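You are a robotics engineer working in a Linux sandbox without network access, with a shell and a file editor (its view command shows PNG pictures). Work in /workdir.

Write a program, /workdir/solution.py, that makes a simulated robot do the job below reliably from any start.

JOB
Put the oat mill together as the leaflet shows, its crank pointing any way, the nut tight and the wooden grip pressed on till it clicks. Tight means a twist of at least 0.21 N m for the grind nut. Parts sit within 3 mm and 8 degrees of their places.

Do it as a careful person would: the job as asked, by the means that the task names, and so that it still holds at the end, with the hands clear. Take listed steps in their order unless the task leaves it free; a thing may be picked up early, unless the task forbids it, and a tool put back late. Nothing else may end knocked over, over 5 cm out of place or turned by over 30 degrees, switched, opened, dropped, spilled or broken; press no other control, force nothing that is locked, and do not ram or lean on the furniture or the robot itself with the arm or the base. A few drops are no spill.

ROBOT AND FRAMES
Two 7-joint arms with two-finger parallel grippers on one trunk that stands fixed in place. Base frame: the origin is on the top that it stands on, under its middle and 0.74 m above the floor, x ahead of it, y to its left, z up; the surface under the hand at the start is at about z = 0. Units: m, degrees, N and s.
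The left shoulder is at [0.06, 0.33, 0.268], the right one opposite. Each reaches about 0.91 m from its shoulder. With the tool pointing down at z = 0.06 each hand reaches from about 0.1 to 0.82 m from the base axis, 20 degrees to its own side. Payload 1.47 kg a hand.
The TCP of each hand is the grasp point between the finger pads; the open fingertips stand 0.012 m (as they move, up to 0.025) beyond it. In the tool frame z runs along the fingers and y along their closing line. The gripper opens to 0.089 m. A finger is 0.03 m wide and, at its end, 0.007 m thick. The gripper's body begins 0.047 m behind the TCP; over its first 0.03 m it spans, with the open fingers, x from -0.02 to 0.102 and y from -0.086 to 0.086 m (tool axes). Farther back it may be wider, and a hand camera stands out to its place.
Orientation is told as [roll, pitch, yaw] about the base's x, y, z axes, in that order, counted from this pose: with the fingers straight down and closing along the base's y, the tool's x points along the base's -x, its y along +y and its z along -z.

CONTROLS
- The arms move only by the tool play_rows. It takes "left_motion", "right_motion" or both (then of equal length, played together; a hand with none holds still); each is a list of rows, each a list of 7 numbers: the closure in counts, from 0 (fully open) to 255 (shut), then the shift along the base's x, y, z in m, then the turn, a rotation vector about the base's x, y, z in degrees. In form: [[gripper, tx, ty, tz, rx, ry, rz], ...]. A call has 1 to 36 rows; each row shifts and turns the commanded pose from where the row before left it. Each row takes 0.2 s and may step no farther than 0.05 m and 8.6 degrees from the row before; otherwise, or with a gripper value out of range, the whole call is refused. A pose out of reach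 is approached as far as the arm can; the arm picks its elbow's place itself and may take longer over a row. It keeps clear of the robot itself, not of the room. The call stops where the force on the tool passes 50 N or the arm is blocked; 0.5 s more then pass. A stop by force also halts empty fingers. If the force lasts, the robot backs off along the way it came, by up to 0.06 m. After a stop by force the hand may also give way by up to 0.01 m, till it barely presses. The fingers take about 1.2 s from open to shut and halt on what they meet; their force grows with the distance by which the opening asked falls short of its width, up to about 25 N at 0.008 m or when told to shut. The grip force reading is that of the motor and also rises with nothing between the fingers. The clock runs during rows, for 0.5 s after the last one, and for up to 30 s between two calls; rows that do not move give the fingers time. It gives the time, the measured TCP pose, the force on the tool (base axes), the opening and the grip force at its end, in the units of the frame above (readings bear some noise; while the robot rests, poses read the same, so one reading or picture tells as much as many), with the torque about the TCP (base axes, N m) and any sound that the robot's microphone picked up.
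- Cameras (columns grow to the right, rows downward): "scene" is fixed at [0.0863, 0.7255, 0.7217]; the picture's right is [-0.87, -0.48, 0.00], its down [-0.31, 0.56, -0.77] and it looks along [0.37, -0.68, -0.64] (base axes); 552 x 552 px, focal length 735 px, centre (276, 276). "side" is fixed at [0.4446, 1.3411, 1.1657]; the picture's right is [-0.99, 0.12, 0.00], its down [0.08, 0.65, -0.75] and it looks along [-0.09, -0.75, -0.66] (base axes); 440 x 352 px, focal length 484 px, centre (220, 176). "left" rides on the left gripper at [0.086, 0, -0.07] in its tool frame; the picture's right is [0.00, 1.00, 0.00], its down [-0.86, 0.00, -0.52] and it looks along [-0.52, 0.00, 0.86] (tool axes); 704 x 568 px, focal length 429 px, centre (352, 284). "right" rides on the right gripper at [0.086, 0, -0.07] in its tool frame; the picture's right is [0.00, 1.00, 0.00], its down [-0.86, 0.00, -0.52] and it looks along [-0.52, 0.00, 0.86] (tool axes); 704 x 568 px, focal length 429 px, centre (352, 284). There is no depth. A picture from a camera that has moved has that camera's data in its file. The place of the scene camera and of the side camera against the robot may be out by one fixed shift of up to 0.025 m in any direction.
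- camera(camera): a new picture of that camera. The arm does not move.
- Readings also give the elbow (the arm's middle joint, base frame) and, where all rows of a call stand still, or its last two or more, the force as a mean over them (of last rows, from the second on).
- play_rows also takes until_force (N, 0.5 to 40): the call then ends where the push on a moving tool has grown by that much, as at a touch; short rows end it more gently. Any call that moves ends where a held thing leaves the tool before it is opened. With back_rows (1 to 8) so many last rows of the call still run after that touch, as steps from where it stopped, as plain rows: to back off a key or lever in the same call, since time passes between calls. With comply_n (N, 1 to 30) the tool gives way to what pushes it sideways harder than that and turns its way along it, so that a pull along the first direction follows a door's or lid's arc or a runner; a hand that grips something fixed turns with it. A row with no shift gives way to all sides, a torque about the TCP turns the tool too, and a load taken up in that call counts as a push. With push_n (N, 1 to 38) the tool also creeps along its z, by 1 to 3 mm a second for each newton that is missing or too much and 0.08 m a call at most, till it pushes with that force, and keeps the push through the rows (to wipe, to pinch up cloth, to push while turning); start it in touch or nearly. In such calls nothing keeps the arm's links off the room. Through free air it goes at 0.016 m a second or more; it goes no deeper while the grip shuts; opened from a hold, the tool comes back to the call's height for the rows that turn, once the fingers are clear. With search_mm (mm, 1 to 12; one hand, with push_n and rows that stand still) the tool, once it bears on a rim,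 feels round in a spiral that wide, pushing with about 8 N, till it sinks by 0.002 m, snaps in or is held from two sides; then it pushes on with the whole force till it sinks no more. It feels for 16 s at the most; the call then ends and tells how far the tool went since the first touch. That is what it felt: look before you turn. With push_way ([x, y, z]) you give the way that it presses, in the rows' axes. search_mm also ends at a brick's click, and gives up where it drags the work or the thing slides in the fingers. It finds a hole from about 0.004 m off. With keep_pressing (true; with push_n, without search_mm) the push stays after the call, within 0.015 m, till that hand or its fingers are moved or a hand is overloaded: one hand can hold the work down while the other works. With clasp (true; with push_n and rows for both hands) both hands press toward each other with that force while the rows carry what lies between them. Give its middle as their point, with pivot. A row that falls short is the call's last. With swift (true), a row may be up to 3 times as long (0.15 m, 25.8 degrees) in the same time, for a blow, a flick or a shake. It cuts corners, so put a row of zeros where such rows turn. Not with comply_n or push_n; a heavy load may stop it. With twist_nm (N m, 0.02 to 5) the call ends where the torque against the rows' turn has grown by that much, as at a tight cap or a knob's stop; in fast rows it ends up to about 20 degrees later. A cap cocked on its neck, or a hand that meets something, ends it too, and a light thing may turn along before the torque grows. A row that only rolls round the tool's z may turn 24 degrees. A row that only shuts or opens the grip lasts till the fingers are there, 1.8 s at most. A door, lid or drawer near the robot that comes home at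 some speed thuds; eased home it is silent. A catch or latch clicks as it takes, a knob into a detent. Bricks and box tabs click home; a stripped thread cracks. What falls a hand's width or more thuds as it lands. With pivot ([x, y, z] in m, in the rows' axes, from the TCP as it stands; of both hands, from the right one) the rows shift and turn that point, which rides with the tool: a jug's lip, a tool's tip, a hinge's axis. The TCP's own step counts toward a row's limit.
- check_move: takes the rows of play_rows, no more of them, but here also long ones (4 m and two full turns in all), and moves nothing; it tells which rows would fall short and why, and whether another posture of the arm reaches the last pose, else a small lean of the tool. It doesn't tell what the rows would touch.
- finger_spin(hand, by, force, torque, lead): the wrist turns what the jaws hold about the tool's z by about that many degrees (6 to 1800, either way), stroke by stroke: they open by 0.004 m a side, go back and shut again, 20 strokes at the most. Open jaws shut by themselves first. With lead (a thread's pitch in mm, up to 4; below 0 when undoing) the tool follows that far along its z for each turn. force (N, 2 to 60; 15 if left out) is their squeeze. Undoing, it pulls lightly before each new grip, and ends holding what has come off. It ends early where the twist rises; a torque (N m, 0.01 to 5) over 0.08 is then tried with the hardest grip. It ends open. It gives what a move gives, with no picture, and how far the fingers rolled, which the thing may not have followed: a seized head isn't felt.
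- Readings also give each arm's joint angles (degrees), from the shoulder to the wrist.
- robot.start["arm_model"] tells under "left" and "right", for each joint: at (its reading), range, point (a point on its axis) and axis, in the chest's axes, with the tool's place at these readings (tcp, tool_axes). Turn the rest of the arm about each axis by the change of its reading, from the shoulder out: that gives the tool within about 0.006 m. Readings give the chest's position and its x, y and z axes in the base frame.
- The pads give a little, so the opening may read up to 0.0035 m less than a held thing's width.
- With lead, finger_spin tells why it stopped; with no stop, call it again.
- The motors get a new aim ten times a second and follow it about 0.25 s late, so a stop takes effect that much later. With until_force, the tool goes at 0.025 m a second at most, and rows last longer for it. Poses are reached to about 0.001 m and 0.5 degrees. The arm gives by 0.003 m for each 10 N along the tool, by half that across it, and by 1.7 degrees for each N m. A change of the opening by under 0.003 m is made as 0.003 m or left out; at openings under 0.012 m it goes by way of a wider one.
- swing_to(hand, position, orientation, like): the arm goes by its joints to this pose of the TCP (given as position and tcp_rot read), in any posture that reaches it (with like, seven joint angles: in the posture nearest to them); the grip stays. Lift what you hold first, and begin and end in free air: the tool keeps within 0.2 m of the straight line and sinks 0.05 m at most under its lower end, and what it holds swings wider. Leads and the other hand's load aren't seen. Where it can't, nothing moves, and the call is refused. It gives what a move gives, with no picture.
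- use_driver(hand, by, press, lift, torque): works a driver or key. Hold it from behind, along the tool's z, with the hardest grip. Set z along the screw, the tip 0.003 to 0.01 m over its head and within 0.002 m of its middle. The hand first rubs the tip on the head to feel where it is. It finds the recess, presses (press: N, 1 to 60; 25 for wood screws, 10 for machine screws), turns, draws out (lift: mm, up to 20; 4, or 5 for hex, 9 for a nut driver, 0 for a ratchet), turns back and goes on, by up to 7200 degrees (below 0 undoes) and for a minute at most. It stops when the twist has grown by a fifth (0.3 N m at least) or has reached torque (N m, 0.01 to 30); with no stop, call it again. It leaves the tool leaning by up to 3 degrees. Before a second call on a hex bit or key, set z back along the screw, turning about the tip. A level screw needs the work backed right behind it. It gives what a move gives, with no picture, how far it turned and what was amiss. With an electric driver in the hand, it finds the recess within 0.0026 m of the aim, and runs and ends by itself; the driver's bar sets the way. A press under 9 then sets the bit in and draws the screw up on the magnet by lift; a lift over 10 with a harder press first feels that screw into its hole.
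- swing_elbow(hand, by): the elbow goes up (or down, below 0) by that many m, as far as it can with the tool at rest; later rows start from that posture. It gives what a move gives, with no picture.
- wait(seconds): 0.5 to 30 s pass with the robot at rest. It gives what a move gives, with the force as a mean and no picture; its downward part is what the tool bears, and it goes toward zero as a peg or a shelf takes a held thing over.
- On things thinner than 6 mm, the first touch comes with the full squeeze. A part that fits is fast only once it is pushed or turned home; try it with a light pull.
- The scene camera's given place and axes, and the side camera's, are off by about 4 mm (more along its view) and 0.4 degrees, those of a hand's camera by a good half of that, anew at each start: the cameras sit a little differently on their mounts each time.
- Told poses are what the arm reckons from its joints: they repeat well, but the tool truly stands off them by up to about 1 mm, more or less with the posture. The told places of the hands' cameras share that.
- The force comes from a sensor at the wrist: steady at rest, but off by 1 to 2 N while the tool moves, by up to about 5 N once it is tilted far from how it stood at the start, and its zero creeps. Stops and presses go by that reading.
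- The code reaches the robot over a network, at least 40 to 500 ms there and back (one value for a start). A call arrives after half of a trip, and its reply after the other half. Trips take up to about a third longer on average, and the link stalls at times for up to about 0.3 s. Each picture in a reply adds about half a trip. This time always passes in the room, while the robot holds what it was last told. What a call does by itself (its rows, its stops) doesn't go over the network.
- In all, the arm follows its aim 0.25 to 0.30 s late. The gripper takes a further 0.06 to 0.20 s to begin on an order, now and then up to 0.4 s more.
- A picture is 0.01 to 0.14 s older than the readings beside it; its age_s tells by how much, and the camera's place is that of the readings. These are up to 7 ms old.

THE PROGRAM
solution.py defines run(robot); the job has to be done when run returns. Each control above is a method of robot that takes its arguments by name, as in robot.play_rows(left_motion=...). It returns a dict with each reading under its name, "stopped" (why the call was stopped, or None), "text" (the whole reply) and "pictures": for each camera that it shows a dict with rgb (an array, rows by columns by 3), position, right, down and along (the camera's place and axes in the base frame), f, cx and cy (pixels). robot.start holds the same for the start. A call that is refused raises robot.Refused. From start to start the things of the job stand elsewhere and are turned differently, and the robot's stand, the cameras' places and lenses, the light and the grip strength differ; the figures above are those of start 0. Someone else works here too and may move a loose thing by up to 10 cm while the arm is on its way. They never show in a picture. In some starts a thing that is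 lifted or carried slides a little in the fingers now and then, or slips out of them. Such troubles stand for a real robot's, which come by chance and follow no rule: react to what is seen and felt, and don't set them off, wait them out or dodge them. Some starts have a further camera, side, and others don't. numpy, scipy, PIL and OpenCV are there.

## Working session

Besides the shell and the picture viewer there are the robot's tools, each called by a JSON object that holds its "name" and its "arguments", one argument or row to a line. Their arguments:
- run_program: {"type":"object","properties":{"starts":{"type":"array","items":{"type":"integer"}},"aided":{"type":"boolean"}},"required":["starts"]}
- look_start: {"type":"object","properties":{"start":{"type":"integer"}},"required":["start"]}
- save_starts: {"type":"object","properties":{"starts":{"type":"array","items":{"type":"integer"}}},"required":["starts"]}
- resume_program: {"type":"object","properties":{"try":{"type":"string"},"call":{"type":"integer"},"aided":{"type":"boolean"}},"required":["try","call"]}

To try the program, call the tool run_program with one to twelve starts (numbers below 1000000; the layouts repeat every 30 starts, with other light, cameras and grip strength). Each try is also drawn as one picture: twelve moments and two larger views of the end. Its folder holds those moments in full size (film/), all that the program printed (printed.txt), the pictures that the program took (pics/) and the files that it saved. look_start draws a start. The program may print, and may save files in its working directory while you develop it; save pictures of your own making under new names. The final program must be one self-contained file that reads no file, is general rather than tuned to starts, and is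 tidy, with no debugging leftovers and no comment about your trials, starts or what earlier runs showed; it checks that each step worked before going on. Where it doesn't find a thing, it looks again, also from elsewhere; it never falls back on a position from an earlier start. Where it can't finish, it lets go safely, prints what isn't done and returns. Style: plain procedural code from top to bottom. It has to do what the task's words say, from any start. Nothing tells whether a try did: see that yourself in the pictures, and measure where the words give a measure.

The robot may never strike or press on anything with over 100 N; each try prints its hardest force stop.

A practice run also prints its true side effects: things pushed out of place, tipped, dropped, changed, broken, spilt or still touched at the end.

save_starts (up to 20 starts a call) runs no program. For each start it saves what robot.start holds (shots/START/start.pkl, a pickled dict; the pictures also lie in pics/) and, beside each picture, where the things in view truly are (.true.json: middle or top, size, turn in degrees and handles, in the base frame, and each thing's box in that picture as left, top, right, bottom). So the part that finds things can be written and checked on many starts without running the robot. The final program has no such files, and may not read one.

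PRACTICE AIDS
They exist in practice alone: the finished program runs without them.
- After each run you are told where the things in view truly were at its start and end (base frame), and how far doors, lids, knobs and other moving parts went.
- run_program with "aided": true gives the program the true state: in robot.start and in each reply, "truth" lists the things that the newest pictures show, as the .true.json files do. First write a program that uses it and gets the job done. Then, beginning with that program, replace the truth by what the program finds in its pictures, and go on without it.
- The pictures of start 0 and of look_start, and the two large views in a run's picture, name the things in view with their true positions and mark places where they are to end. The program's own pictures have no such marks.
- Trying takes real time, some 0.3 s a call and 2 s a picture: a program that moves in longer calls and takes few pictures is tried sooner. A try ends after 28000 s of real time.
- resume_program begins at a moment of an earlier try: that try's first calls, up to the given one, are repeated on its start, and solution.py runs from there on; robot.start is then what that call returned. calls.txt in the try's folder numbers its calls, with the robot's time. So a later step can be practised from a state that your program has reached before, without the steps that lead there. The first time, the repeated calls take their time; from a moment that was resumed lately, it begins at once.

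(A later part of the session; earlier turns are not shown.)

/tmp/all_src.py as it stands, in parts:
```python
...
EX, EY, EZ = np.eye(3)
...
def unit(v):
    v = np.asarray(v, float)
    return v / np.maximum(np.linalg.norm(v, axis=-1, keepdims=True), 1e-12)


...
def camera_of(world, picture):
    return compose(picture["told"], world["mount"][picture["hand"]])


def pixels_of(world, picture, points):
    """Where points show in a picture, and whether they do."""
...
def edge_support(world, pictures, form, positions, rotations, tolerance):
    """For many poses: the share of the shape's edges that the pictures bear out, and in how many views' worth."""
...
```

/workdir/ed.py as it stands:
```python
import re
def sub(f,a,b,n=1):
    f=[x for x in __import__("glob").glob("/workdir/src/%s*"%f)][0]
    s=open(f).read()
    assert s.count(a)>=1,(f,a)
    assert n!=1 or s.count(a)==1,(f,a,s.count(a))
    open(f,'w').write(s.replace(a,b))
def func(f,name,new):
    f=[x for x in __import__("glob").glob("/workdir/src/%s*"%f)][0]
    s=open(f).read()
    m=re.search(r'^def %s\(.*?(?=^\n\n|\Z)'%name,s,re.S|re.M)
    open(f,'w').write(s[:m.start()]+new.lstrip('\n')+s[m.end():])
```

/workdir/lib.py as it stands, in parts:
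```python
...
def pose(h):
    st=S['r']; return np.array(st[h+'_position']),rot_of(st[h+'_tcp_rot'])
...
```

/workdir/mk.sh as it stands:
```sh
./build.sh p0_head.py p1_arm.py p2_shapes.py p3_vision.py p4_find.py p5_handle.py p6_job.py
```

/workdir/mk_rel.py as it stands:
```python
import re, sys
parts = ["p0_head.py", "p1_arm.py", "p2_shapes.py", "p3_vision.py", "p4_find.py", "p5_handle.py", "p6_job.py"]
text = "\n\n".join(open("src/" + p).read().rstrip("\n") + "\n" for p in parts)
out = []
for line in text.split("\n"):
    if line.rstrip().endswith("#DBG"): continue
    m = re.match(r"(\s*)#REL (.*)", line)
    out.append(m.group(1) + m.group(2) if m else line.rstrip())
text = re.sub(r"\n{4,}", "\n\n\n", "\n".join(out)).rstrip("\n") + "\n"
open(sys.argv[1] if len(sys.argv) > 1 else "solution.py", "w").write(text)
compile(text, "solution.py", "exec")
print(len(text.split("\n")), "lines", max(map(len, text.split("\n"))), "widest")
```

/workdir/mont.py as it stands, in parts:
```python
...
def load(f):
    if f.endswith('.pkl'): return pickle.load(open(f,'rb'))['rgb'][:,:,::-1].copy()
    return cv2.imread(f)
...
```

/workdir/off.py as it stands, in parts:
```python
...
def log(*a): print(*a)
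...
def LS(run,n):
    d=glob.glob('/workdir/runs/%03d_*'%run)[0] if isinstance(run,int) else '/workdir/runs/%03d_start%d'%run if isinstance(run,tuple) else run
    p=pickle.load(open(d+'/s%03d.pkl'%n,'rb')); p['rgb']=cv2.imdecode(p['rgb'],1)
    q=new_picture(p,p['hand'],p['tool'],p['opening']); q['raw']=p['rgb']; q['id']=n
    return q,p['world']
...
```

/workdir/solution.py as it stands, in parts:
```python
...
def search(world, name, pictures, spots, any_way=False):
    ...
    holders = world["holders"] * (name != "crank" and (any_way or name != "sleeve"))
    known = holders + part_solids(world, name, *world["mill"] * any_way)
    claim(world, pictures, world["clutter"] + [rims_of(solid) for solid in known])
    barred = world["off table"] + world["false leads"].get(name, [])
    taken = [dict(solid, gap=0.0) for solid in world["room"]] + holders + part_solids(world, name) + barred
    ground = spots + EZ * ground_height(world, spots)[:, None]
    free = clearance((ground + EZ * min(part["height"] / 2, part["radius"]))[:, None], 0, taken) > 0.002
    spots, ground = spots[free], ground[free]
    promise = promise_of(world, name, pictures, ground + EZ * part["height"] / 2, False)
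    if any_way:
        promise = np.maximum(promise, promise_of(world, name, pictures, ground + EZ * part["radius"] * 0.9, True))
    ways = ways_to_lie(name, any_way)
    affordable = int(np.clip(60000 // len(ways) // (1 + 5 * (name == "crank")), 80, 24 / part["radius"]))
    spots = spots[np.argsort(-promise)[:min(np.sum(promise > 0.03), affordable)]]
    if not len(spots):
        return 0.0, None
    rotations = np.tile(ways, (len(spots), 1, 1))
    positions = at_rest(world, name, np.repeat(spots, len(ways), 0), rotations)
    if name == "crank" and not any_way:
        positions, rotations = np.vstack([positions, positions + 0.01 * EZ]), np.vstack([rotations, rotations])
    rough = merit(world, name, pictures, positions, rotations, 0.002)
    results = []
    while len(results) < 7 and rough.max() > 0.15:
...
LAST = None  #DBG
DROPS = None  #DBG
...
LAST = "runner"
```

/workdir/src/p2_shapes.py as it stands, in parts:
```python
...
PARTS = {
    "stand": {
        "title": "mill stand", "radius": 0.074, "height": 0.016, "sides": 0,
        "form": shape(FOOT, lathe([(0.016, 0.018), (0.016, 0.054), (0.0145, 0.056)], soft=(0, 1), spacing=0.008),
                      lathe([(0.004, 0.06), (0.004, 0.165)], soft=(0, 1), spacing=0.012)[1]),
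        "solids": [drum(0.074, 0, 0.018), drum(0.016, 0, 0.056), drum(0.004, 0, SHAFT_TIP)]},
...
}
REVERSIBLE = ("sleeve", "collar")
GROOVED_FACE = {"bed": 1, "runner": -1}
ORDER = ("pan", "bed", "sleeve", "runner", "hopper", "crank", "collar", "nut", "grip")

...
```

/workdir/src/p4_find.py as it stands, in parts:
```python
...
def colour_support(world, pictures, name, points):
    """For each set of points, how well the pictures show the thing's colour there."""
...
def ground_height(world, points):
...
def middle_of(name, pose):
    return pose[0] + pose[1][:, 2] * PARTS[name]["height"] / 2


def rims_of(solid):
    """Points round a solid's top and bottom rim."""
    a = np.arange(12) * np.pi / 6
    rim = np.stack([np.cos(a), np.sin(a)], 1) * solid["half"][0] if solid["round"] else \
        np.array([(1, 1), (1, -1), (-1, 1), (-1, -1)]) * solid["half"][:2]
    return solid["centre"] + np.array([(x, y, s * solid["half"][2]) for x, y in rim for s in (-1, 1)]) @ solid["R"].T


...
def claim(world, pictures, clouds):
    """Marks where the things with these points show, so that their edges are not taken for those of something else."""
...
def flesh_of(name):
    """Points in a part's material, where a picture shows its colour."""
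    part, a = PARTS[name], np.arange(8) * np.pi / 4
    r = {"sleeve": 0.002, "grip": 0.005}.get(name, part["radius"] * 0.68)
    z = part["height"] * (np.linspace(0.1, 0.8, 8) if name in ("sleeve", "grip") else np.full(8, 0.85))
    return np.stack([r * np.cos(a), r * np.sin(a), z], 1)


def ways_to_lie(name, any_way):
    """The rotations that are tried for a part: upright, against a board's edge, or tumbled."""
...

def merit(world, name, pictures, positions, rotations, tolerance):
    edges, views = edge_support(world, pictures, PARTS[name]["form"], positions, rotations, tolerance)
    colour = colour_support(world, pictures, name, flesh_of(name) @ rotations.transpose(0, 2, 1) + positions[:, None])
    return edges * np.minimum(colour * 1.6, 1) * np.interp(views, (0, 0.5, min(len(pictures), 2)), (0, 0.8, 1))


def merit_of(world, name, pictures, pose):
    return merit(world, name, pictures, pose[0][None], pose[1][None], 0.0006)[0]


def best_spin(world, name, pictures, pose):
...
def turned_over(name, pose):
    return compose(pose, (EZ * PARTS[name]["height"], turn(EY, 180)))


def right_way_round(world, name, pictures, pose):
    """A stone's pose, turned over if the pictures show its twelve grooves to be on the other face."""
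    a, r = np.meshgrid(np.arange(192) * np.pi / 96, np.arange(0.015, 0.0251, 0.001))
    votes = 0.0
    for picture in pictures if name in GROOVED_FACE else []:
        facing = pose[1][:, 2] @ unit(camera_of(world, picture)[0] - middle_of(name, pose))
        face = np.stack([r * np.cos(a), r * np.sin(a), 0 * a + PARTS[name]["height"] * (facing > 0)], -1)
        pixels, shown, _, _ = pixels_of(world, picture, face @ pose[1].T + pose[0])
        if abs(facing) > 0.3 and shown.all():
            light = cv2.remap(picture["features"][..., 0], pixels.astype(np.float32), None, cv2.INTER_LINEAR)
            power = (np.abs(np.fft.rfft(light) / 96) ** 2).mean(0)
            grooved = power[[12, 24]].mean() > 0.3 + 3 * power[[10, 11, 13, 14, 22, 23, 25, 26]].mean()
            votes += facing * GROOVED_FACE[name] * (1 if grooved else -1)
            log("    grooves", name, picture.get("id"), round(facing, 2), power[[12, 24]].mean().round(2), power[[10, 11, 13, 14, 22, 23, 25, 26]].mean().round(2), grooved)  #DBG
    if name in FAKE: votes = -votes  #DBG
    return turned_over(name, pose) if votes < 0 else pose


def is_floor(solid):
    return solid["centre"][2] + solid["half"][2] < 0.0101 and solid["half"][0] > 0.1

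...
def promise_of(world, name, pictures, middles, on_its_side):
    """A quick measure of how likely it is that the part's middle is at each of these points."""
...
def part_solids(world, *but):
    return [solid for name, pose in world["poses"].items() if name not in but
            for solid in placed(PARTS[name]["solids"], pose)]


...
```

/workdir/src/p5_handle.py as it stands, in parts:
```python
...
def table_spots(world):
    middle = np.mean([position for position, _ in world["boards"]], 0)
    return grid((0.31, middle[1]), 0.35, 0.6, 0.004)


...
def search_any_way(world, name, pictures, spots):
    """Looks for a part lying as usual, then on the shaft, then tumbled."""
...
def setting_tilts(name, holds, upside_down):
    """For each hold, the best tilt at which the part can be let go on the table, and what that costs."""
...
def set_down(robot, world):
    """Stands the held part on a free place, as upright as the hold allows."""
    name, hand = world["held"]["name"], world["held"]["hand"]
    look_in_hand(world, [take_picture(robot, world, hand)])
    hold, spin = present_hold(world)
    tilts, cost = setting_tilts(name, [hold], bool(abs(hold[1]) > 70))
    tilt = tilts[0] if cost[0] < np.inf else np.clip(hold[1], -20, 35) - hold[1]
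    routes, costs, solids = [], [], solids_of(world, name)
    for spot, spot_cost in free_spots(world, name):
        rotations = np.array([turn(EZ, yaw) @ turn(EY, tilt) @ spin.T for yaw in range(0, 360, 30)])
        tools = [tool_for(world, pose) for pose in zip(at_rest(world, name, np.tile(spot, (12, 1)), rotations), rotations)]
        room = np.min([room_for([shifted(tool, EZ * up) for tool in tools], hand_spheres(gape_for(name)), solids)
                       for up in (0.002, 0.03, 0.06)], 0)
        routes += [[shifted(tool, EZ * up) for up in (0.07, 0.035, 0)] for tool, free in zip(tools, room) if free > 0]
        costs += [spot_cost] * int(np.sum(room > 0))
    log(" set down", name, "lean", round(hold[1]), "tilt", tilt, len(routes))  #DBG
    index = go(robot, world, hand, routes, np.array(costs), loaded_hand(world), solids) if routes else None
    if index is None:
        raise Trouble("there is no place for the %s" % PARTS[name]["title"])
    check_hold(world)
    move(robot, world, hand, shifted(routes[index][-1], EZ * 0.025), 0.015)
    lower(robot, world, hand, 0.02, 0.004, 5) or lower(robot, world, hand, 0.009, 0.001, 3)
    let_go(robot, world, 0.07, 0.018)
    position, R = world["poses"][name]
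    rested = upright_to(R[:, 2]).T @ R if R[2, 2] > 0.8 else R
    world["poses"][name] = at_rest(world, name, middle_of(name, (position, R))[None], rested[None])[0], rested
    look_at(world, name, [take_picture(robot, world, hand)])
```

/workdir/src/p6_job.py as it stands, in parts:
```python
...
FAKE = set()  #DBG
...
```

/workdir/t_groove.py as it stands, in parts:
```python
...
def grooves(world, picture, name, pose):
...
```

```bash
cd /workdir && python3 - <<'EOF'
import pickle,cv2,numpy as np
ims=[]
for d,n in (('033_start6',56),('033_start6',57),('033_start6',95),('033_start6',96)):
    im=cv2.imdecode(pickle.load(open('runs/%s/s%03d.pkl'%(d,n),'rb'))['rgb'],1)[:,:,::-1]
    ims.append(cv2.resize(im[130:370,230:470],(360,360),interpolation=cv2.INTER_CUBIC))
cv2.imwrite('v/a.png',np.hstack(ims))
EOF
```

```text
(no output)
```

View /workdir/v/a.png

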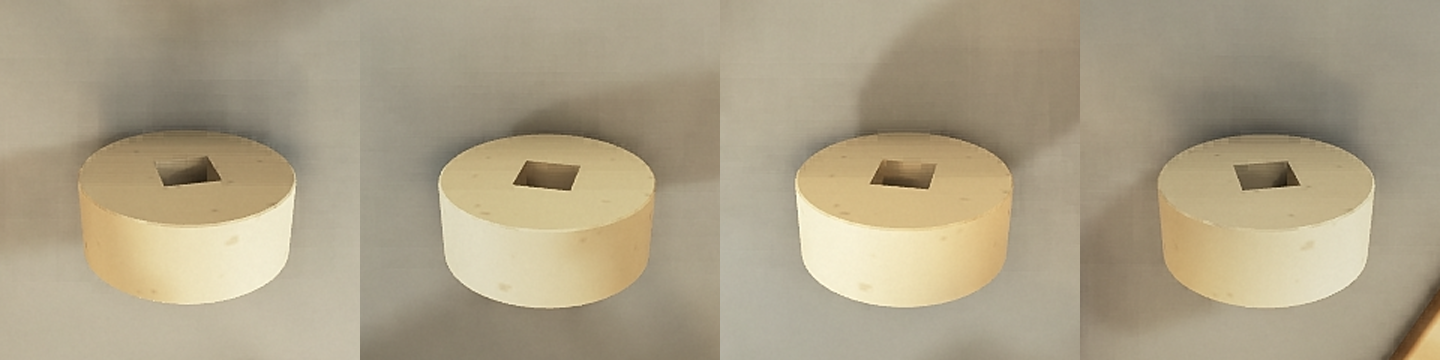

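```bash
cd /workdir && python3 - <<'EOF'
from ed import *
sub('p2','''REVERSIBLE = ("sleeve", "collar")
GROOVED_FACE = {"bed": 1, "runner": -1}
''','''REVERSIBLE = ("sleeve", "runner", "collar")
''')
func('p4','right_way_round','''
def right_way_round(world, name, pictures, pose):
    """A part's pose; the bed stone's is turned over if the pictures show its twelve grooves to be on the other face."""
    if name != "bed":
        return pose
    a, r = np.meshgrid(np.arange(192) * np.pi / 96, np.arange(0.015, 0.0251, 0.001))
    votes = 0.0
    for picture in pictures:
        facing = pose[1][:, 2] @ unit(camera_of(world, picture)[0] - middle_of(name, pose))
        face = np.stack([r * np.cos(a), r * np.sin(a), 0 * a + PARTS[name]["height"] * (facing > 0)], -1)
        pixels, shown, _, _ = pixels_of(world, picture, face @ pose[1].T + pose[0])
        if abs(facing) > 0.3 and shown.all():
            light = cv2.remap(picture["features"][..., 0], pixels.astype(np.float32), None, cv2.INTER_LINEAR)
            power = (np.abs(np.fft.rfft(light) / 96) ** 2).mean(0)
            grooved = power[[12, 24]].mean() > 0.3 + 2.5 * power[[10, 11, 13, 14, 22, 23, 25, 26]].mean()
            votes += facing if grooved else -facing
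            log("    grooves", name, picture.get("id"), round(facing, 2), power[[12, 24]].mean().round(2), power[[10, 11, 13, 14, 22, 23, 25, 26]].mean().round(2), grooved)  #DBG
    if name in FAKE: votes = -votes  #DBG
    return turned_over(name, pose) if votes < 0 else pose
''')
func('p4','merit','''
def merit(world, name, pictures, positions, rotations, tolerance):
    edges, views = edge_support(world, pictures, PARTS[name]["form"], positions, rotations, tolerance)
    flesh = flesh_of(name) @ rotations.transpose(0, 2, 1)
    if name in ("bed", "runner"):
        crest = rotations[:, None, :, 2] * PARTS[name]["height"] * 0.25 + 0.3 * flesh + EZ * PARTS[name]["radius"] * 0.75
        flesh = np.where(np.abs(rotations[:, None, 2:, 2]) < 0.3, crest, flesh)
    colour = colour_support(world, pictures, name, flesh + positions[:, None])
    return edges * np.minimum(colour * 1.6, 1) * np.interp(views, (0, 0.5, min(len(pictures), 2)), (0, 0.8, 1))
''')
EOF
cat > t_edge.py <<'EOF'
exec(open('off.py').read())
import time
for run,close,surveys,truth in (((33,2),(20,21,22),((23,24,25),(29,30,31)),(0.408,0.244,0.038)),):
    for n in close:
        p,w=LS(run,n); w0=LS(run,22)[1]
        print(n, round(merit_of(w0,'bed',[p],w0['poses']['bed']),2))
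    for ns in surveys:
        pics=[LS(run,n)[0] for n in ns]; w=LS(run,ns[-1])[1]; w['false leads']={}
        t=time.time(); s,pose=search_any_way(w,'bed',pics,table_spots(w)); print(ns,round(s,2),middle_of('bed',pose),pose[1][:,2],w['dbg'][:4],round(time.time()-t,1))
EOF
python3 t_edge.py | grep -v "on shaft"
for f in runs/02[6-9]_*/log.txt runs/03[01]_*/log.txt; do awk -v f=$f '/MISHAP the .* is not in the fingers/{w=1} w&&/look at .*tilt/{print f, $3, $NF; w=0}' $f; done | awk '{split($3,a,"/"); if (a[2]>20) print $2,a[2],substr($1,6,12)}' | sort | tr '\n' ';'
```

```text
20 0.94
21 0.86
22 0.86
(23, 24, 25) 0.84 [0.4067 0.245  0.0379] [-0.0103 -0.9999 -0.0016] [(np.float64(0.9), array([0.407, 0.245, 0.038])), (np.float64(0.9), array([0.407, 0.245, 0.038])), (np.float64(0.58), array([0.398, 0.245, 0.038])), (np.float64(0.59), array([0.398, 0.245, 0.038]))] 4.2
(29, 30, 31) 0.36 [ 0.3833 -0.0685  0.0489] [-0.7812  0.4055 -0.4747] [(np.float64(0.29), array([0.574, 0.121, 0.028])), (np.float64(0.29), array([0.574, 0.121, 0.028])), (np.float64(0.33), array([ 0.319, -0.066,  0.049])), (np.float64(0.41), array([ 0.389, -0.058,  0.049]))] 3.8
bed 169 031_start25/;bed 180 031_start23/;bed 180 031_start24/;collar 90 029_start22/;collar 90 031_start25/;grip 82 031_start18/;grip 82 031_start20/;grip 82 031_start20/;grip 90 031_start25/;hopper 180 031_start13/;hopper 180 031_start20/;hopper 68 031_start29/;nut 180 031_start18/;nut 180 031_start18/;runner 90 031_start13/;runner 90 031_start13/;sleeve 110 031_start16/;sleeve 25 031_start24/;sleeve 90 031_start20/;
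```

```bash
cd /workdir && cat > t_edge2.py <<'EOF'
exec(open('off.py').read())
run=(33,2)
for ns in ((23,24,25),(29,30,31)):
    pics=[LS(run,n)[0] for n in ns]; w=LS(run,ns[-1])[1]; w['false leads']={}
    pose=LS(run,22)[1]['poses']['bed']
    print([round(merit_of(w,'bed',[p],pose),2) for p in pics], round(merit_of(w,'bed',pics,pose),2))
    spots=table_spots(w); ground=spots+EZ*ground_height(w,spots)[:,None]
    claim(w,pics,w['clutter']+[rims_of(s) for s in part_solids(w,'bed')])
    k=np.argmin(np.linalg.norm(spots-(0.407,0.245,0),axis=1))
    flat=promise_of(w,'bed',pics,ground+EZ*0.009,False)
    for h in (0.9,1.3,1.7):
        side=promise_of(w,'bed',pics,ground+EZ*0.028*h,True); pr=np.maximum(flat,side)
        print(ns,h,round(side[k],2),round(flat[k],2),'rank',(pr>pr[k]).sum(),(side>side[k]).sum())
print(len(ways_to_lie('bed',True)), 60000//len(ways_to_lie('bed',True)), 24/0.028)
EOF
python3 t_edge2.py
```

```text
[np.float64(0.81), np.float64(0.83), np.float64(0.82)] 0.82
(23, 24, 25) 0.9 0.86 1.24 rank 117 370
(23, 24, 25) 1.3 0.97 1.24 rank 117 41
(23, 24, 25) 1.7 1.0 1.24 rank 117 4
[np.float64(0.8), np.float64(0.79), np.float64(0.77)] 0.79
(29, 30, 31) 0.9 0.82 0.84 rank 2005 975
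(29, 30, 31) 1.3 0.91 0.84 rank 1664 540
(29, 30, 31) 1.7 1.0 0.84 rank 981 4
82 731 857.1428571428571
```

```bash
cd /workdir && python3 - <<'EOF'
from ed import *
sub('p2','''REVERSIBLE = (''','''STONES = ("bed", "runner")
REVERSIBLE = (''')
sub('p4','''    if name in ("bed", "runner"):
        crest''','''    if name in STONES:
        crest''')
sub('p4','''    promise = promise_of(world, name, pictures, ground + EZ * part["height"] / 2, False)
    if any_way:
        promise = np.maximum(promise, promise_of(world, name, pictures, ground + EZ * part["radius"] * 0.9, True))
''','''    promises = [promise_of(world, name, pictures, ground + EZ * part["height"] / 2, False)]
    if any_way:
        raised = ground + EZ * part["radius"] * (1.6 if name in STONES else 0.9)
        promises.append(promise_of(world, name, pictures, raised, True))
    rank = np.min([np.argsort(np.argsort(-promise)) for promise in promises], 0)
''')
sub('p4','''    spots = spots[np.argsort(-promise)[:min(np.sum(promise > 0.03), affordable)]]
''','''    spots = spots[np.argsort(rank)[:min(np.sum(np.max(promises, 0) > 0.03), affordable)]]
''')
EOF
python3 t_edge.py | grep -v "on shaft" | cut -c1-90; ./mk.sh && printf '\nDROPS = (5, 2, ("bed", "runner"), (1, 1, 2))\nLAST = "runner"\n' >> solution.py
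```

```text
20 0.94
21 0.86
22 0.86
(23, 24, 25) 0.84 [0.4067 0.245  0.0379] [-0.0103 -0.9999 -0.0016] [(np.float64(0.9), arra
(29, 30, 31) 0.81 [0.407  0.2451 0.0379] [0.0097 0.9999 0.0052] [(np.float64(0.87), array(
```

{"name": "run_program", "arguments": {
  "starts": [2,5,7,23,24,25],
  "aided": true
}}

```text
start 2: the program ran to its end; ended at 456 s after 243 calls; force stops 0; side effects: none; picture: runs/034_start2/film.png
truly, at the start (base frame, m): mill stand middle [0.352, -0.061, 0.085], turned -49.0 degrees; flour pan middle [0.483, 0.261, 0.023], turned -117.0 degrees; grey bed stone middle [0.234, 0.123, 0.009], turned 103.0 degrees; square drive sleeve middle [0.457, -0.453, 0.044], turned -93.0 degrees; beige runner stone middle [0.28, 0.233, 0.02], turned -17.0 degrees; copper hopper middle [0.392, -0.337, 0.026], turned -111.0 degrees; black crank middle [0.463, -0.332, 0.033], turned -93.0 degrees; white collar middle [0.311, -0.376, 0.015], turned -93.0 degrees; grind nut middle [0.272, -0.34, 0.018], turned 82.0 degrees; wooden grip middle [0.305, -0.43, 0.023], turned 26.0 degrees; parts board middle [0.386, -0.38, 0.013], turned -93.0 degrees; oat mill leaflet middle [0.643, -0.1, 0.133], turned -90.0 degrees; parts board middle [0.406, 0.191, 0.005], turned -89.0 degrees; teal washcloth middle [0.355, -0.58, 0.023], its own corners [[0.35, -0.589, 0.003], [0.463, -0.602, 0.005], [0.404, -0.633, 0.036], [0.226, -0.607, 0.003]], 26% lying open
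truly, at the end (base frame, m): mill stand middle [0.352, -0.061, 0.085], turned -49.0 degrees; flour pan middle [0.352, -0.061, 0.031], turned -163.0 degrees; grey bed stone middle [0.352, -0.061, 0.065], turned -18.0 degrees; square drive sleeve middle [0.352, -0.061, 0.108], turned -29.0 degrees; beige runner stone middle [0.351, -0.061, 0.085], turned 60.0 degrees; copper hopper middle [0.392, -0.337, 0.026], turned -111.0 degrees; black crank middle [0.463, -0.332, 0.033], turned -93.0 degrees; white collar middle [0.311, -0.376, 0.015], turned -93.0 degrees; grind nut middle [0.272, -0.34, 0.018], turned 82.0 degrees; wooden grip middle [0.305, -0.425, 0.023], turned 96.0 degrees; oat mill leaflet middle [0.643, -0.1, 0.133], turned -90.0 degrees; parts board middle [0.406, 0.191, 0.005], turned -89.0 degrees; parts board middle [0.386, -0.38, 0.013], turned -93.0 degrees
test drop bed 2
Mishap: the grey bed stone is not in the fingers
test drop runner 1
Mishap: the beige runner stone is not in the fingers

start 5: the program ran to its end; ended at 398 s after 220 calls; force stops 0; side effects: none; picture: runs/034_start5/film.png
truly, at the start (base frame, m): mill stand middle [0.41, -0.021, 0.085], turned -158.0 degrees; flour pan middle [0.459, 0.356, 0.023], turned -33.0 degrees; grey bed stone middle [0.235, 0.23, 0.009], turned -134.0 degrees; square drive sleeve middle [0.468, -0.345, 0.044], turned -90.0 degrees; beige runner stone middle [0.318, 0.318, 0.021], turned -91.0 degrees; copper hopper middle [0.388, -0.215, 0.026], turned -90.0 degrees; black crank middle [0.468, -0.224, 0.033], turned -90.0 degrees; white collar middle [0.235, -0.227, 0.005], turned 10.0 degrees; grind nut middle [0.262, -0.316, 0.01], turned 40.0 degrees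; wooden grip middle [0.417, -0.353, 0.023], turned -137.0 degrees; parts board middle [0.392, 0.286, 0.005], turned -91.0 degrees; oat mill leaflet middle [0.634, 0.017, 0.133], turned -91.0 degrees; parts board middle [0.393, -0.275, 0.013], turned -90.0 degrees; teal washcloth middle [0.355, -0.48, 0.023], its own corners [[0.35, -0.489, 0.003], [0.463, -0.502, 0.005], [0.404, -0.533, 0.036], [0.226, -0.507, 0.003]], 26% lying open
truly, at the end (base frame, m): mill stand middle [0.41, -0.021, 0.085], turned -158.0 degrees; flour pan middle [0.41, -0.021, 0.031], turned -75.0 degrees; grey bed stone middle [0.41, -0.021, 0.065], turned -128.0 degrees; square drive sleeve middle [0.41, -0.022, 0.108], turned -45.0 degrees; beige runner stone middle [0.411, -0.021, 0.085], turned -135.0 degrees; copper hopper middle [0.388, -0.215, 0.026], turned -90.0 degrees; black crank middle [0.468, -0.224, 0.033], turned -90.0 degrees; white collar middle [0.235, -0.227, 0.005], turned 10.0 degrees; grind nut middle [0.262, -0.316, 0.01], turned 40.0 degrees; wooden grip middle [0.412, -0.356, 0.023], turned -146.0 degrees; oat mill leaflet middle [0.636, 0.017, 0.133], turned -91.0 degrees; parts board middle [0.393, -0.275, 0.013], turned -90.0 degrees; parts board middle [0.392, 0.286, 0.005], turned -91.0 degrees
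test drop bed 1
Mishap: the grey bed stone is not in the fingers
test drop runner 2
Mishap: the beige runner stone is not in the fingers

start 7: the program ran to its end; ended at 405 s after 232 calls; force stops 0; side effects: none; picture: runs/034_start7/film.png
truly, at the start (base frame, m): mill stand middle [0.436, 0.001, 0.085], turned -4.0 degrees; flour pan middle [0.433, 0.24, 0.023], turned -170.0 degrees; grey bed stone middle [0.241, 0.278, 0.009], turned 1.0 degrees; square drive sleeve middle [0.467, -0.336, 0.044], turned -82.0 degrees; beige runner stone middle [0.318, 0.305, 0.021], turned -90.0 degrees; copper hopper middle [0.298, -0.355, 0.026], turned -10.0 degrees; black crank middle [0.45, -0.216, 0.033], turned -82.0 degrees; white collar middle [0.298, -0.217, 0.015], turned -25.0 degrees; grind nut middle [0.241, -0.24, 0.008], turned 77.0 degrees; wooden grip middle [0.4, -0.273, 0.023], turned 85.0 degrees; parts board middle [0.383, -0.277, 0.013], turned -82.0 degrees; parts board middle [0.393, 0.275, 0.005], turned -90.0 degrees; oat mill leaflet middle [0.637, -0.027, 0.133], turned -90.0 degrees
truly, at the end (base frame, m): mill stand middle [0.436, 0.001, 0.085], turned -4.0 degrees; flour pan middle [0.436, 0.001, 0.031], turned 141.0 degrees; grey bed stone middle [0.437, 0.001, 0.065], turned -32.0 degrees; square drive sleeve middle [0.437, 0.001, 0.108], turned -28.0 degrees; beige runner stone middle [0.437, 0.002, 0.085], turned -118.0 degrees; copper hopper middle [0.298, -0.355, 0.026], turned -10.0 degrees; black crank middle [0.45, -0.216, 0.033], turned -82.0 degrees; white collar middle [0.298, -0.217, 0.015], turned -25.0 degrees; grind nut middle [0.241, -0.24, 0.008], turned 77.0 degrees; wooden grip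 middle [0.395, -0.271, 0.023], turned 154.0 degrees; oat mill leaflet middle [0.637, -0.027, 0.133], turned -90.0 degrees; parts board middle [0.383, -0.277, 0.013], turned -82.0 degrees; parts board middle [0.393, 0.275, 0.005], turned -90.0 degrees
test drop bed 2
Mishap: the grey bed stone is not in the fingers
test drop runner 1
Mishap: the beige runner stone is not in the fingers

start 23: the program ran to its end; ended at 557 s after 293 calls; force stops 0; side effects: none; picture: runs/034_start23/film.png
truly, at the start (base frame, m): mill stand middle [0.325, -0.162, 0.085], turned 100.0 degrees; flour pan middle [0.385, 0.223, 0.023], turned -151.0 degrees; grey bed stone middle [0.236, 0.183, 0.019], turned -66.0 degrees; square drive sleeve middle [0.42, -0.483, 0.044], turned -90.0 degrees; beige runner stone middle [0.205, 0.103, 0.016], turned 177.0 degrees; copper hopper middle [0.335, -0.335, 0.026], turned -121.0 degrees; black crank middle [0.42, -0.362, 0.033], turned -90.0 degrees; white collar middle [0.153, -0.399, 0.005], turned -16.0 degrees; grind nut middle [0.259, -0.379, 0.018], turned -94.0 degrees; wooden grip middle [0.299, -0.496, 0.023], turned 28.0 degrees; oat mill leaflet middle [0.595, -0.052, 0.133], turned -91.0 degrees; teal washcloth middle [0.305, -0.63, 0.023], its own corners [[0.3, -0.639, 0.003], [0.413, -0.652, 0.005], [0.354, -0.683, 0.036], [0.176, -0.657, 0.003]], 26% lying open; parts board middle [0.354, 0.133, 0.005], turned -91.0 degrees; parts board middle [0.345, -0.413, 0.013], turned -90.0 degrees
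truly, at the end (base frame, m): mill stand middle [0.325, -0.162, 0.085], turned 100.0 degrees; flour pan middle [0.325, -0.163, 0.031], turned 135.0 degrees; grey bed stone middle [0.325, -0.162, 0.065], turned 49.0 degrees; square drive sleeve middle [0.325, -0.163, 0.108], turned -48.0 degrees; beige runner stone middle [0.325, -0.163, 0.085], turned -138.0 degrees; copper hopper middle [0.335, -0.335, 0.026], turned -121.0 degrees; black crank middle [0.42, -0.362, 0.033], turned -90.0 degrees; white collar middle [0.153, -0.399, 0.005], turned -16.0 degrees; grind nut middle [0.259, -0.379, 0.018], turned -94.0 degrees; wooden grip middle [0.298, -0.491, 0.023], turned 96.0 degrees; oat mill leaflet middle [0.595, -0.052, 0.133], turned -91.0 degrees; parts board middle [0.345, -0.413, 0.013], turned -90.0 degrees; parts board middle [0.354, 0.134, 0.005], turned -91.0 degrees
test drop bed 1
Mishap: the grey bed stone is not in the fingers
test drop runner 2
Mishap: the beige runner stone is not in the fingers

start 24: the program ran to its end; ended at 437 s after 256 calls; force stops 0; side effects: none; picture: runs/034_start24/film.png
truly, at the start (base frame, m): mill stand middle [0.404, 0.142, 0.085], turned -107.0 degrees; flour pan middle [0.484, 0.431, 0.023], turned -166.0 degrees; grey bed stone middle [0.323, 0.305, 0.019], turned -90.0 degrees; square drive sleeve middle [0.468, -0.245, 0.044], turned -90.0 degrees; beige runner stone middle [0.24, 0.329, 0.011], turned 29.0 degrees; copper hopper middle [0.394, -0.146, 0.026], turned -116.0 degrees; black crank middle [0.468, -0.124, 0.033], turned -90.0 degrees; white collar middle [0.161, -0.128, 0.005], turned -118.0 degrees; grind nut middle [0.234, -0.194, 0.008], turned 23.0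 degrees; wooden grip middle [0.42, -0.281, 0.023], turned 134.0 degrees; parts board middle [0.393, 0.375, 0.005], turned -90.0 degrees; oat mill leaflet middle [0.633, 0.095, 0.133], turned -91.0 degrees; parts board middle [0.393, -0.175, 0.013], turned -90.0 degrees
truly, at the end (base frame, m): mill stand middle [0.404, 0.142, 0.085], turned -107.0 degrees; flour pan middle [0.404, 0.142, 0.031], turned 134.0 degrees; grey bed stone middle [0.404, 0.143, 0.065], turned -135.0 degrees; square drive sleeve middle [0.404, 0.142, 0.108], turned -28.0 degrees; beige runner stone middle [0.404, 0.142, 0.085], turned -28.0 degrees; copper hopper middle [0.394, -0.146, 0.026], turned -116.0 degrees; black crank middle [0.468, -0.124, 0.033], turned -90.0 degrees; white collar middle [0.161, -0.128, 0.005], turned -118.0 degrees; grind nut middle [0.234, -0.194, 0.008], turned 23.0 degrees; wooden grip middle [0.423, -0.277, 0.023], turned 65.0 degrees; oat mill leaflet middle [0.633, 0.095, 0.133], turned -91.0 degrees; parts board middle [0.393, 0.375, 0.005], turned -90.0 degrees; parts board middle [0.393, -0.175, 0.013], turned -90.0 degrees
test drop bed 1
Mishap: the grey bed stone is not in the fingers
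Mishap: the grey bed stone is not in the fingers
test drop runner 1
Mishap: the beige runner stone is not in the fingers
Mishap: the beige runner stone is not in the fingers

start 25: the program ran to its end; ended at 591 s after 304 calls; force stops 0; side effects: none; picture: runs/034_start25/film.png
truly, at the start (base frame, m): mill stand middle [0.412, 0.129, 0.085], turned -179.0 degrees; flour pan middle [0.401, 0.465, 0.023], turned -140.0 degrees; grey bed stone middle [0.311, 0.328, 0.019], turned -95.0 degrees; square drive sleeve middle [0.479, -0.252, 0.044], turned -88.0 degrees; beige runner stone middle [0.234, 0.394, 0.011], turned -70.0 degrees; copper hopper middle [0.397, -0.183, 0.026], turned -177.0 degrees; black crank middle [0.475, -0.131, 0.033], turned -88.0 degrees; white collar middle [0.308, -0.159, 0.015], turned 128.0 degrees; grind nut middle [0.246, -0.193, 0.008], turned -99.0 degrees; wooden grip middle [0.328, -0.292, 0.023], turned 145.0 degrees; oat mill leaflet middle [0.645, 0.101, 0.133], turned -91.0 degrees; parts board middle [0.402, -0.185, 0.013], turned -88.0 degrees; parts board middle [0.388, 0.391, 0.005], turned -95.0 degrees; teal washcloth middle [0.355, -0.38, 0.023], its own corners [[0.35, -0.389, 0.003], [0.463, -0.402, 0.005], [0.404, -0.433, 0.036], [0.226, -0.407, 0.003]], 26% lying open
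truly, at the end (base frame, m): mill stand middle [0.412, 0.129, 0.085], turned -179.0 degrees; flour pan middle [0.413, 0.129, 0.031], turned 164.0 degrees; grey bed stone middle [0.412, 0.129, 0.065], turned 139.0 degrees; square drive sleeve middle [0.413, 0.129, 0.108], turned -29.0 degrees; beige runner stone middle [0.413, 0.129, 0.085], turned 61.0 degrees; copper hopper middle [0.397, -0.183, 0.026], turned -177.0 degrees; black crank middle [0.475, -0.131, 0.033], turned -88.0 degrees; white collar middle [0.308, -0.159, 0.015], turned 128.0 degrees; grind nut middle [0.246, -0.193, 0.008], turned -99.0 degrees; wooden grip middle [0.329, -0.286, 0.023], turned 75.0 degrees; oat mill leaflet middle [0.645, 0.101, 0.133], turned -91.0 degrees; parts board middle [0.387, 0.394, 0.005], turned -96.0 degrees; parts board middle [0.402, -0.185, 0.013], turned -88.0 degrees
test drop bed 1
Mishap: the grey bed stone is not in the fingers
test drop runner 2
Mishap: the beige runner stone is not in the fingers
```

```bash
cd /workdir && for s in 2 5 7 23 24 25; do echo -n "$s: "; grep -E "^DROP |MISHAP|set down|look at (bed|runner)|grasp (bed|runner)" runs/034_start$s/log.txt | awk '/look at/{printf "%s:%s ", substr($3,1,1), $NF; next} /grasp/{printf "G "; next} /set down/{printf "SET(%s) ",$NF=="" ? "" : $7; next} /DROP/{printf "DROP ";next} {printf "M "}' | tr ' ' '\n' | uniq | tr '\n' ' '; echo; done; grep -h "grooves" runs/034*/log.txt | awk '{print $7, $5, $6}' | sort -k1,1 -k2,2n | awk '{if($1!=p){print; } p=$1; l[$1]=$0} END{for(k in l) print "max",l[k]}'
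```

```text
2: b:0/0 G b:0/0 DROP M G b:0/180 b:179/180 G b:179/180 SET(-100.0) b:89/90 b:90/90 G b:90/90 b:89/90 b:0/0 r:18/20 r:19/20 G r:19/20 DROP M G r:0/0 
5: G b:0/0 DROP M G b:0/0 G r:0/0 DROP M r:17/17 r:18/17 G r:17/17 r:0/0 
7: G b:0/0 DROP M b:127/53 b:52/53 G b:52/53 SET(-6.0) b:0/0 G b:0/0 r:0/0 G r:0/0 DROP M G r:0/0 
23: G b:0/0 DROP M G b:1.0 b:0.8 b:1.5 G b:0.4 b:1.1 SET(-100.0) b:88/90 b:89/90 G b:89/90 SET(-12.0) b:0/0 G b:0/0 r:9/11 G r:9/11 DROP M r:11/167 r:12/167 G r:12/167 r:0/180 
24: G b:0/0 DROP M G b:0/0 M G b:0/0 G r:0/0 DROP M r:11/12 G r:11/12 M r:9/11 r:10/11 G r:10/11 r:0/0 
25: G b:0/0 DROP M G b:0/180 b:179/180 G b:179/180 G b:179/180 SET(-100.0) b:89/90 b:90/90 G b:90/90 b:89/90 b:90/90 G b:90/90 b:89/90 b:0/0 G r:0/0 DROP M r:89/90 r:90/90 G r:89/90 SET(-90.0) r:90/90 r:89/90 r:90/90 G r:90/90 r:89/90 r:0/180 
False 0.0 0.0
True 9.19 1.22
max True 34.13 0.38
max False 5.59 2.59
```

```bash
cd /workdir && python3 - <<'EOF'
from ed import *
sub('p4','''            grooved = power[[12, 24]].mean() > 0.3 + 2.5 * power[[10, 11, 13, 14, 22, 23, 25, 26]].mean()
            votes += facing if grooved else -facing
            log("    grooves", name, picture.get("id"), round(facing, 2), power[[12, 24]].mean().round(2), power[[10, 11, 13, 14, 22, 23, 25, 26]].mean().round(2), grooved)  #DBG
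''','''            grooves, noise = power[[12, 24]].mean(), power[[10, 11, 13, 14, 22, 23, 25, 26]].mean()
            votes += facing * (1 if grooves > 0.5 + 2.5 * noise else -1 if grooves < 0.8 else 0)
            log("    grooves", name, picture.get("id"), round(facing, 2), grooves.round(2), noise.round(2))  #DBG
''')
sub('p5','''    tilts, cost = setting_tilts(name, [hold], bool(abs(hold[1]) > 70))
''','''    tilts, cost = setting_tilts(name, [hold], False)
    if cost[0] == np.inf and abs(hold[1]) > 70:
        tilts, cost = setting_tilts(name, [hold], True)
''')
EOF
grep -h "grooves bed" runs/03[34]*/log.txt | awk '$5<6{print $5,$6}' | sort -rn | uniq | head -6 | tr '\n' ';'; echo
for f in runs/029_*/log.txt runs/03[01]_*/log.txt; do awk -v f=$f '/look at .*tilt/{t[$3]=$NF} END{for(k in t){split(t[k],a,"/"); if(a[2]>3) print substr(f,6,12),k,t[k]}}' $f; done | tr '\n' ';'; echo; grep -h -E "^DROP (crank|pan|nut|hopper)" runs/0*/log.txt | awk '{print $2,$3}' | sort | uniq -c | tr '\n' ';'
```

```text
5.59 2.59;5.2 3.16;0.74 0.72;0.63 0.72;0.58 0.6;0.41 0.49;
029_start22/ collar 51/90;029_start28/ collar 32/33;031_start13/ runner 46/90;031_start16/ sleeve 89/90;031_start20/ sleeve 0/180;031_start23/ bed 0/180;031_start24/ bed 0/180;031_start24/ sleeve 90/25;031_start25/ bed 0/180;031_start25/ collar 0/180;
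      4 hopper 1;      1 nut 1;      2 pan 0;      1 pan 1;      1 pan 2;
```

```bash
cd /workdir && rm -rf src_run35 && cp -r src src_run35 && ./mk.sh && printf '\nDROPS = (7, 2, ("crank", "nut"), (0, 1, 1, 2))\n' >> solution.py
```

```text
(no output)
```

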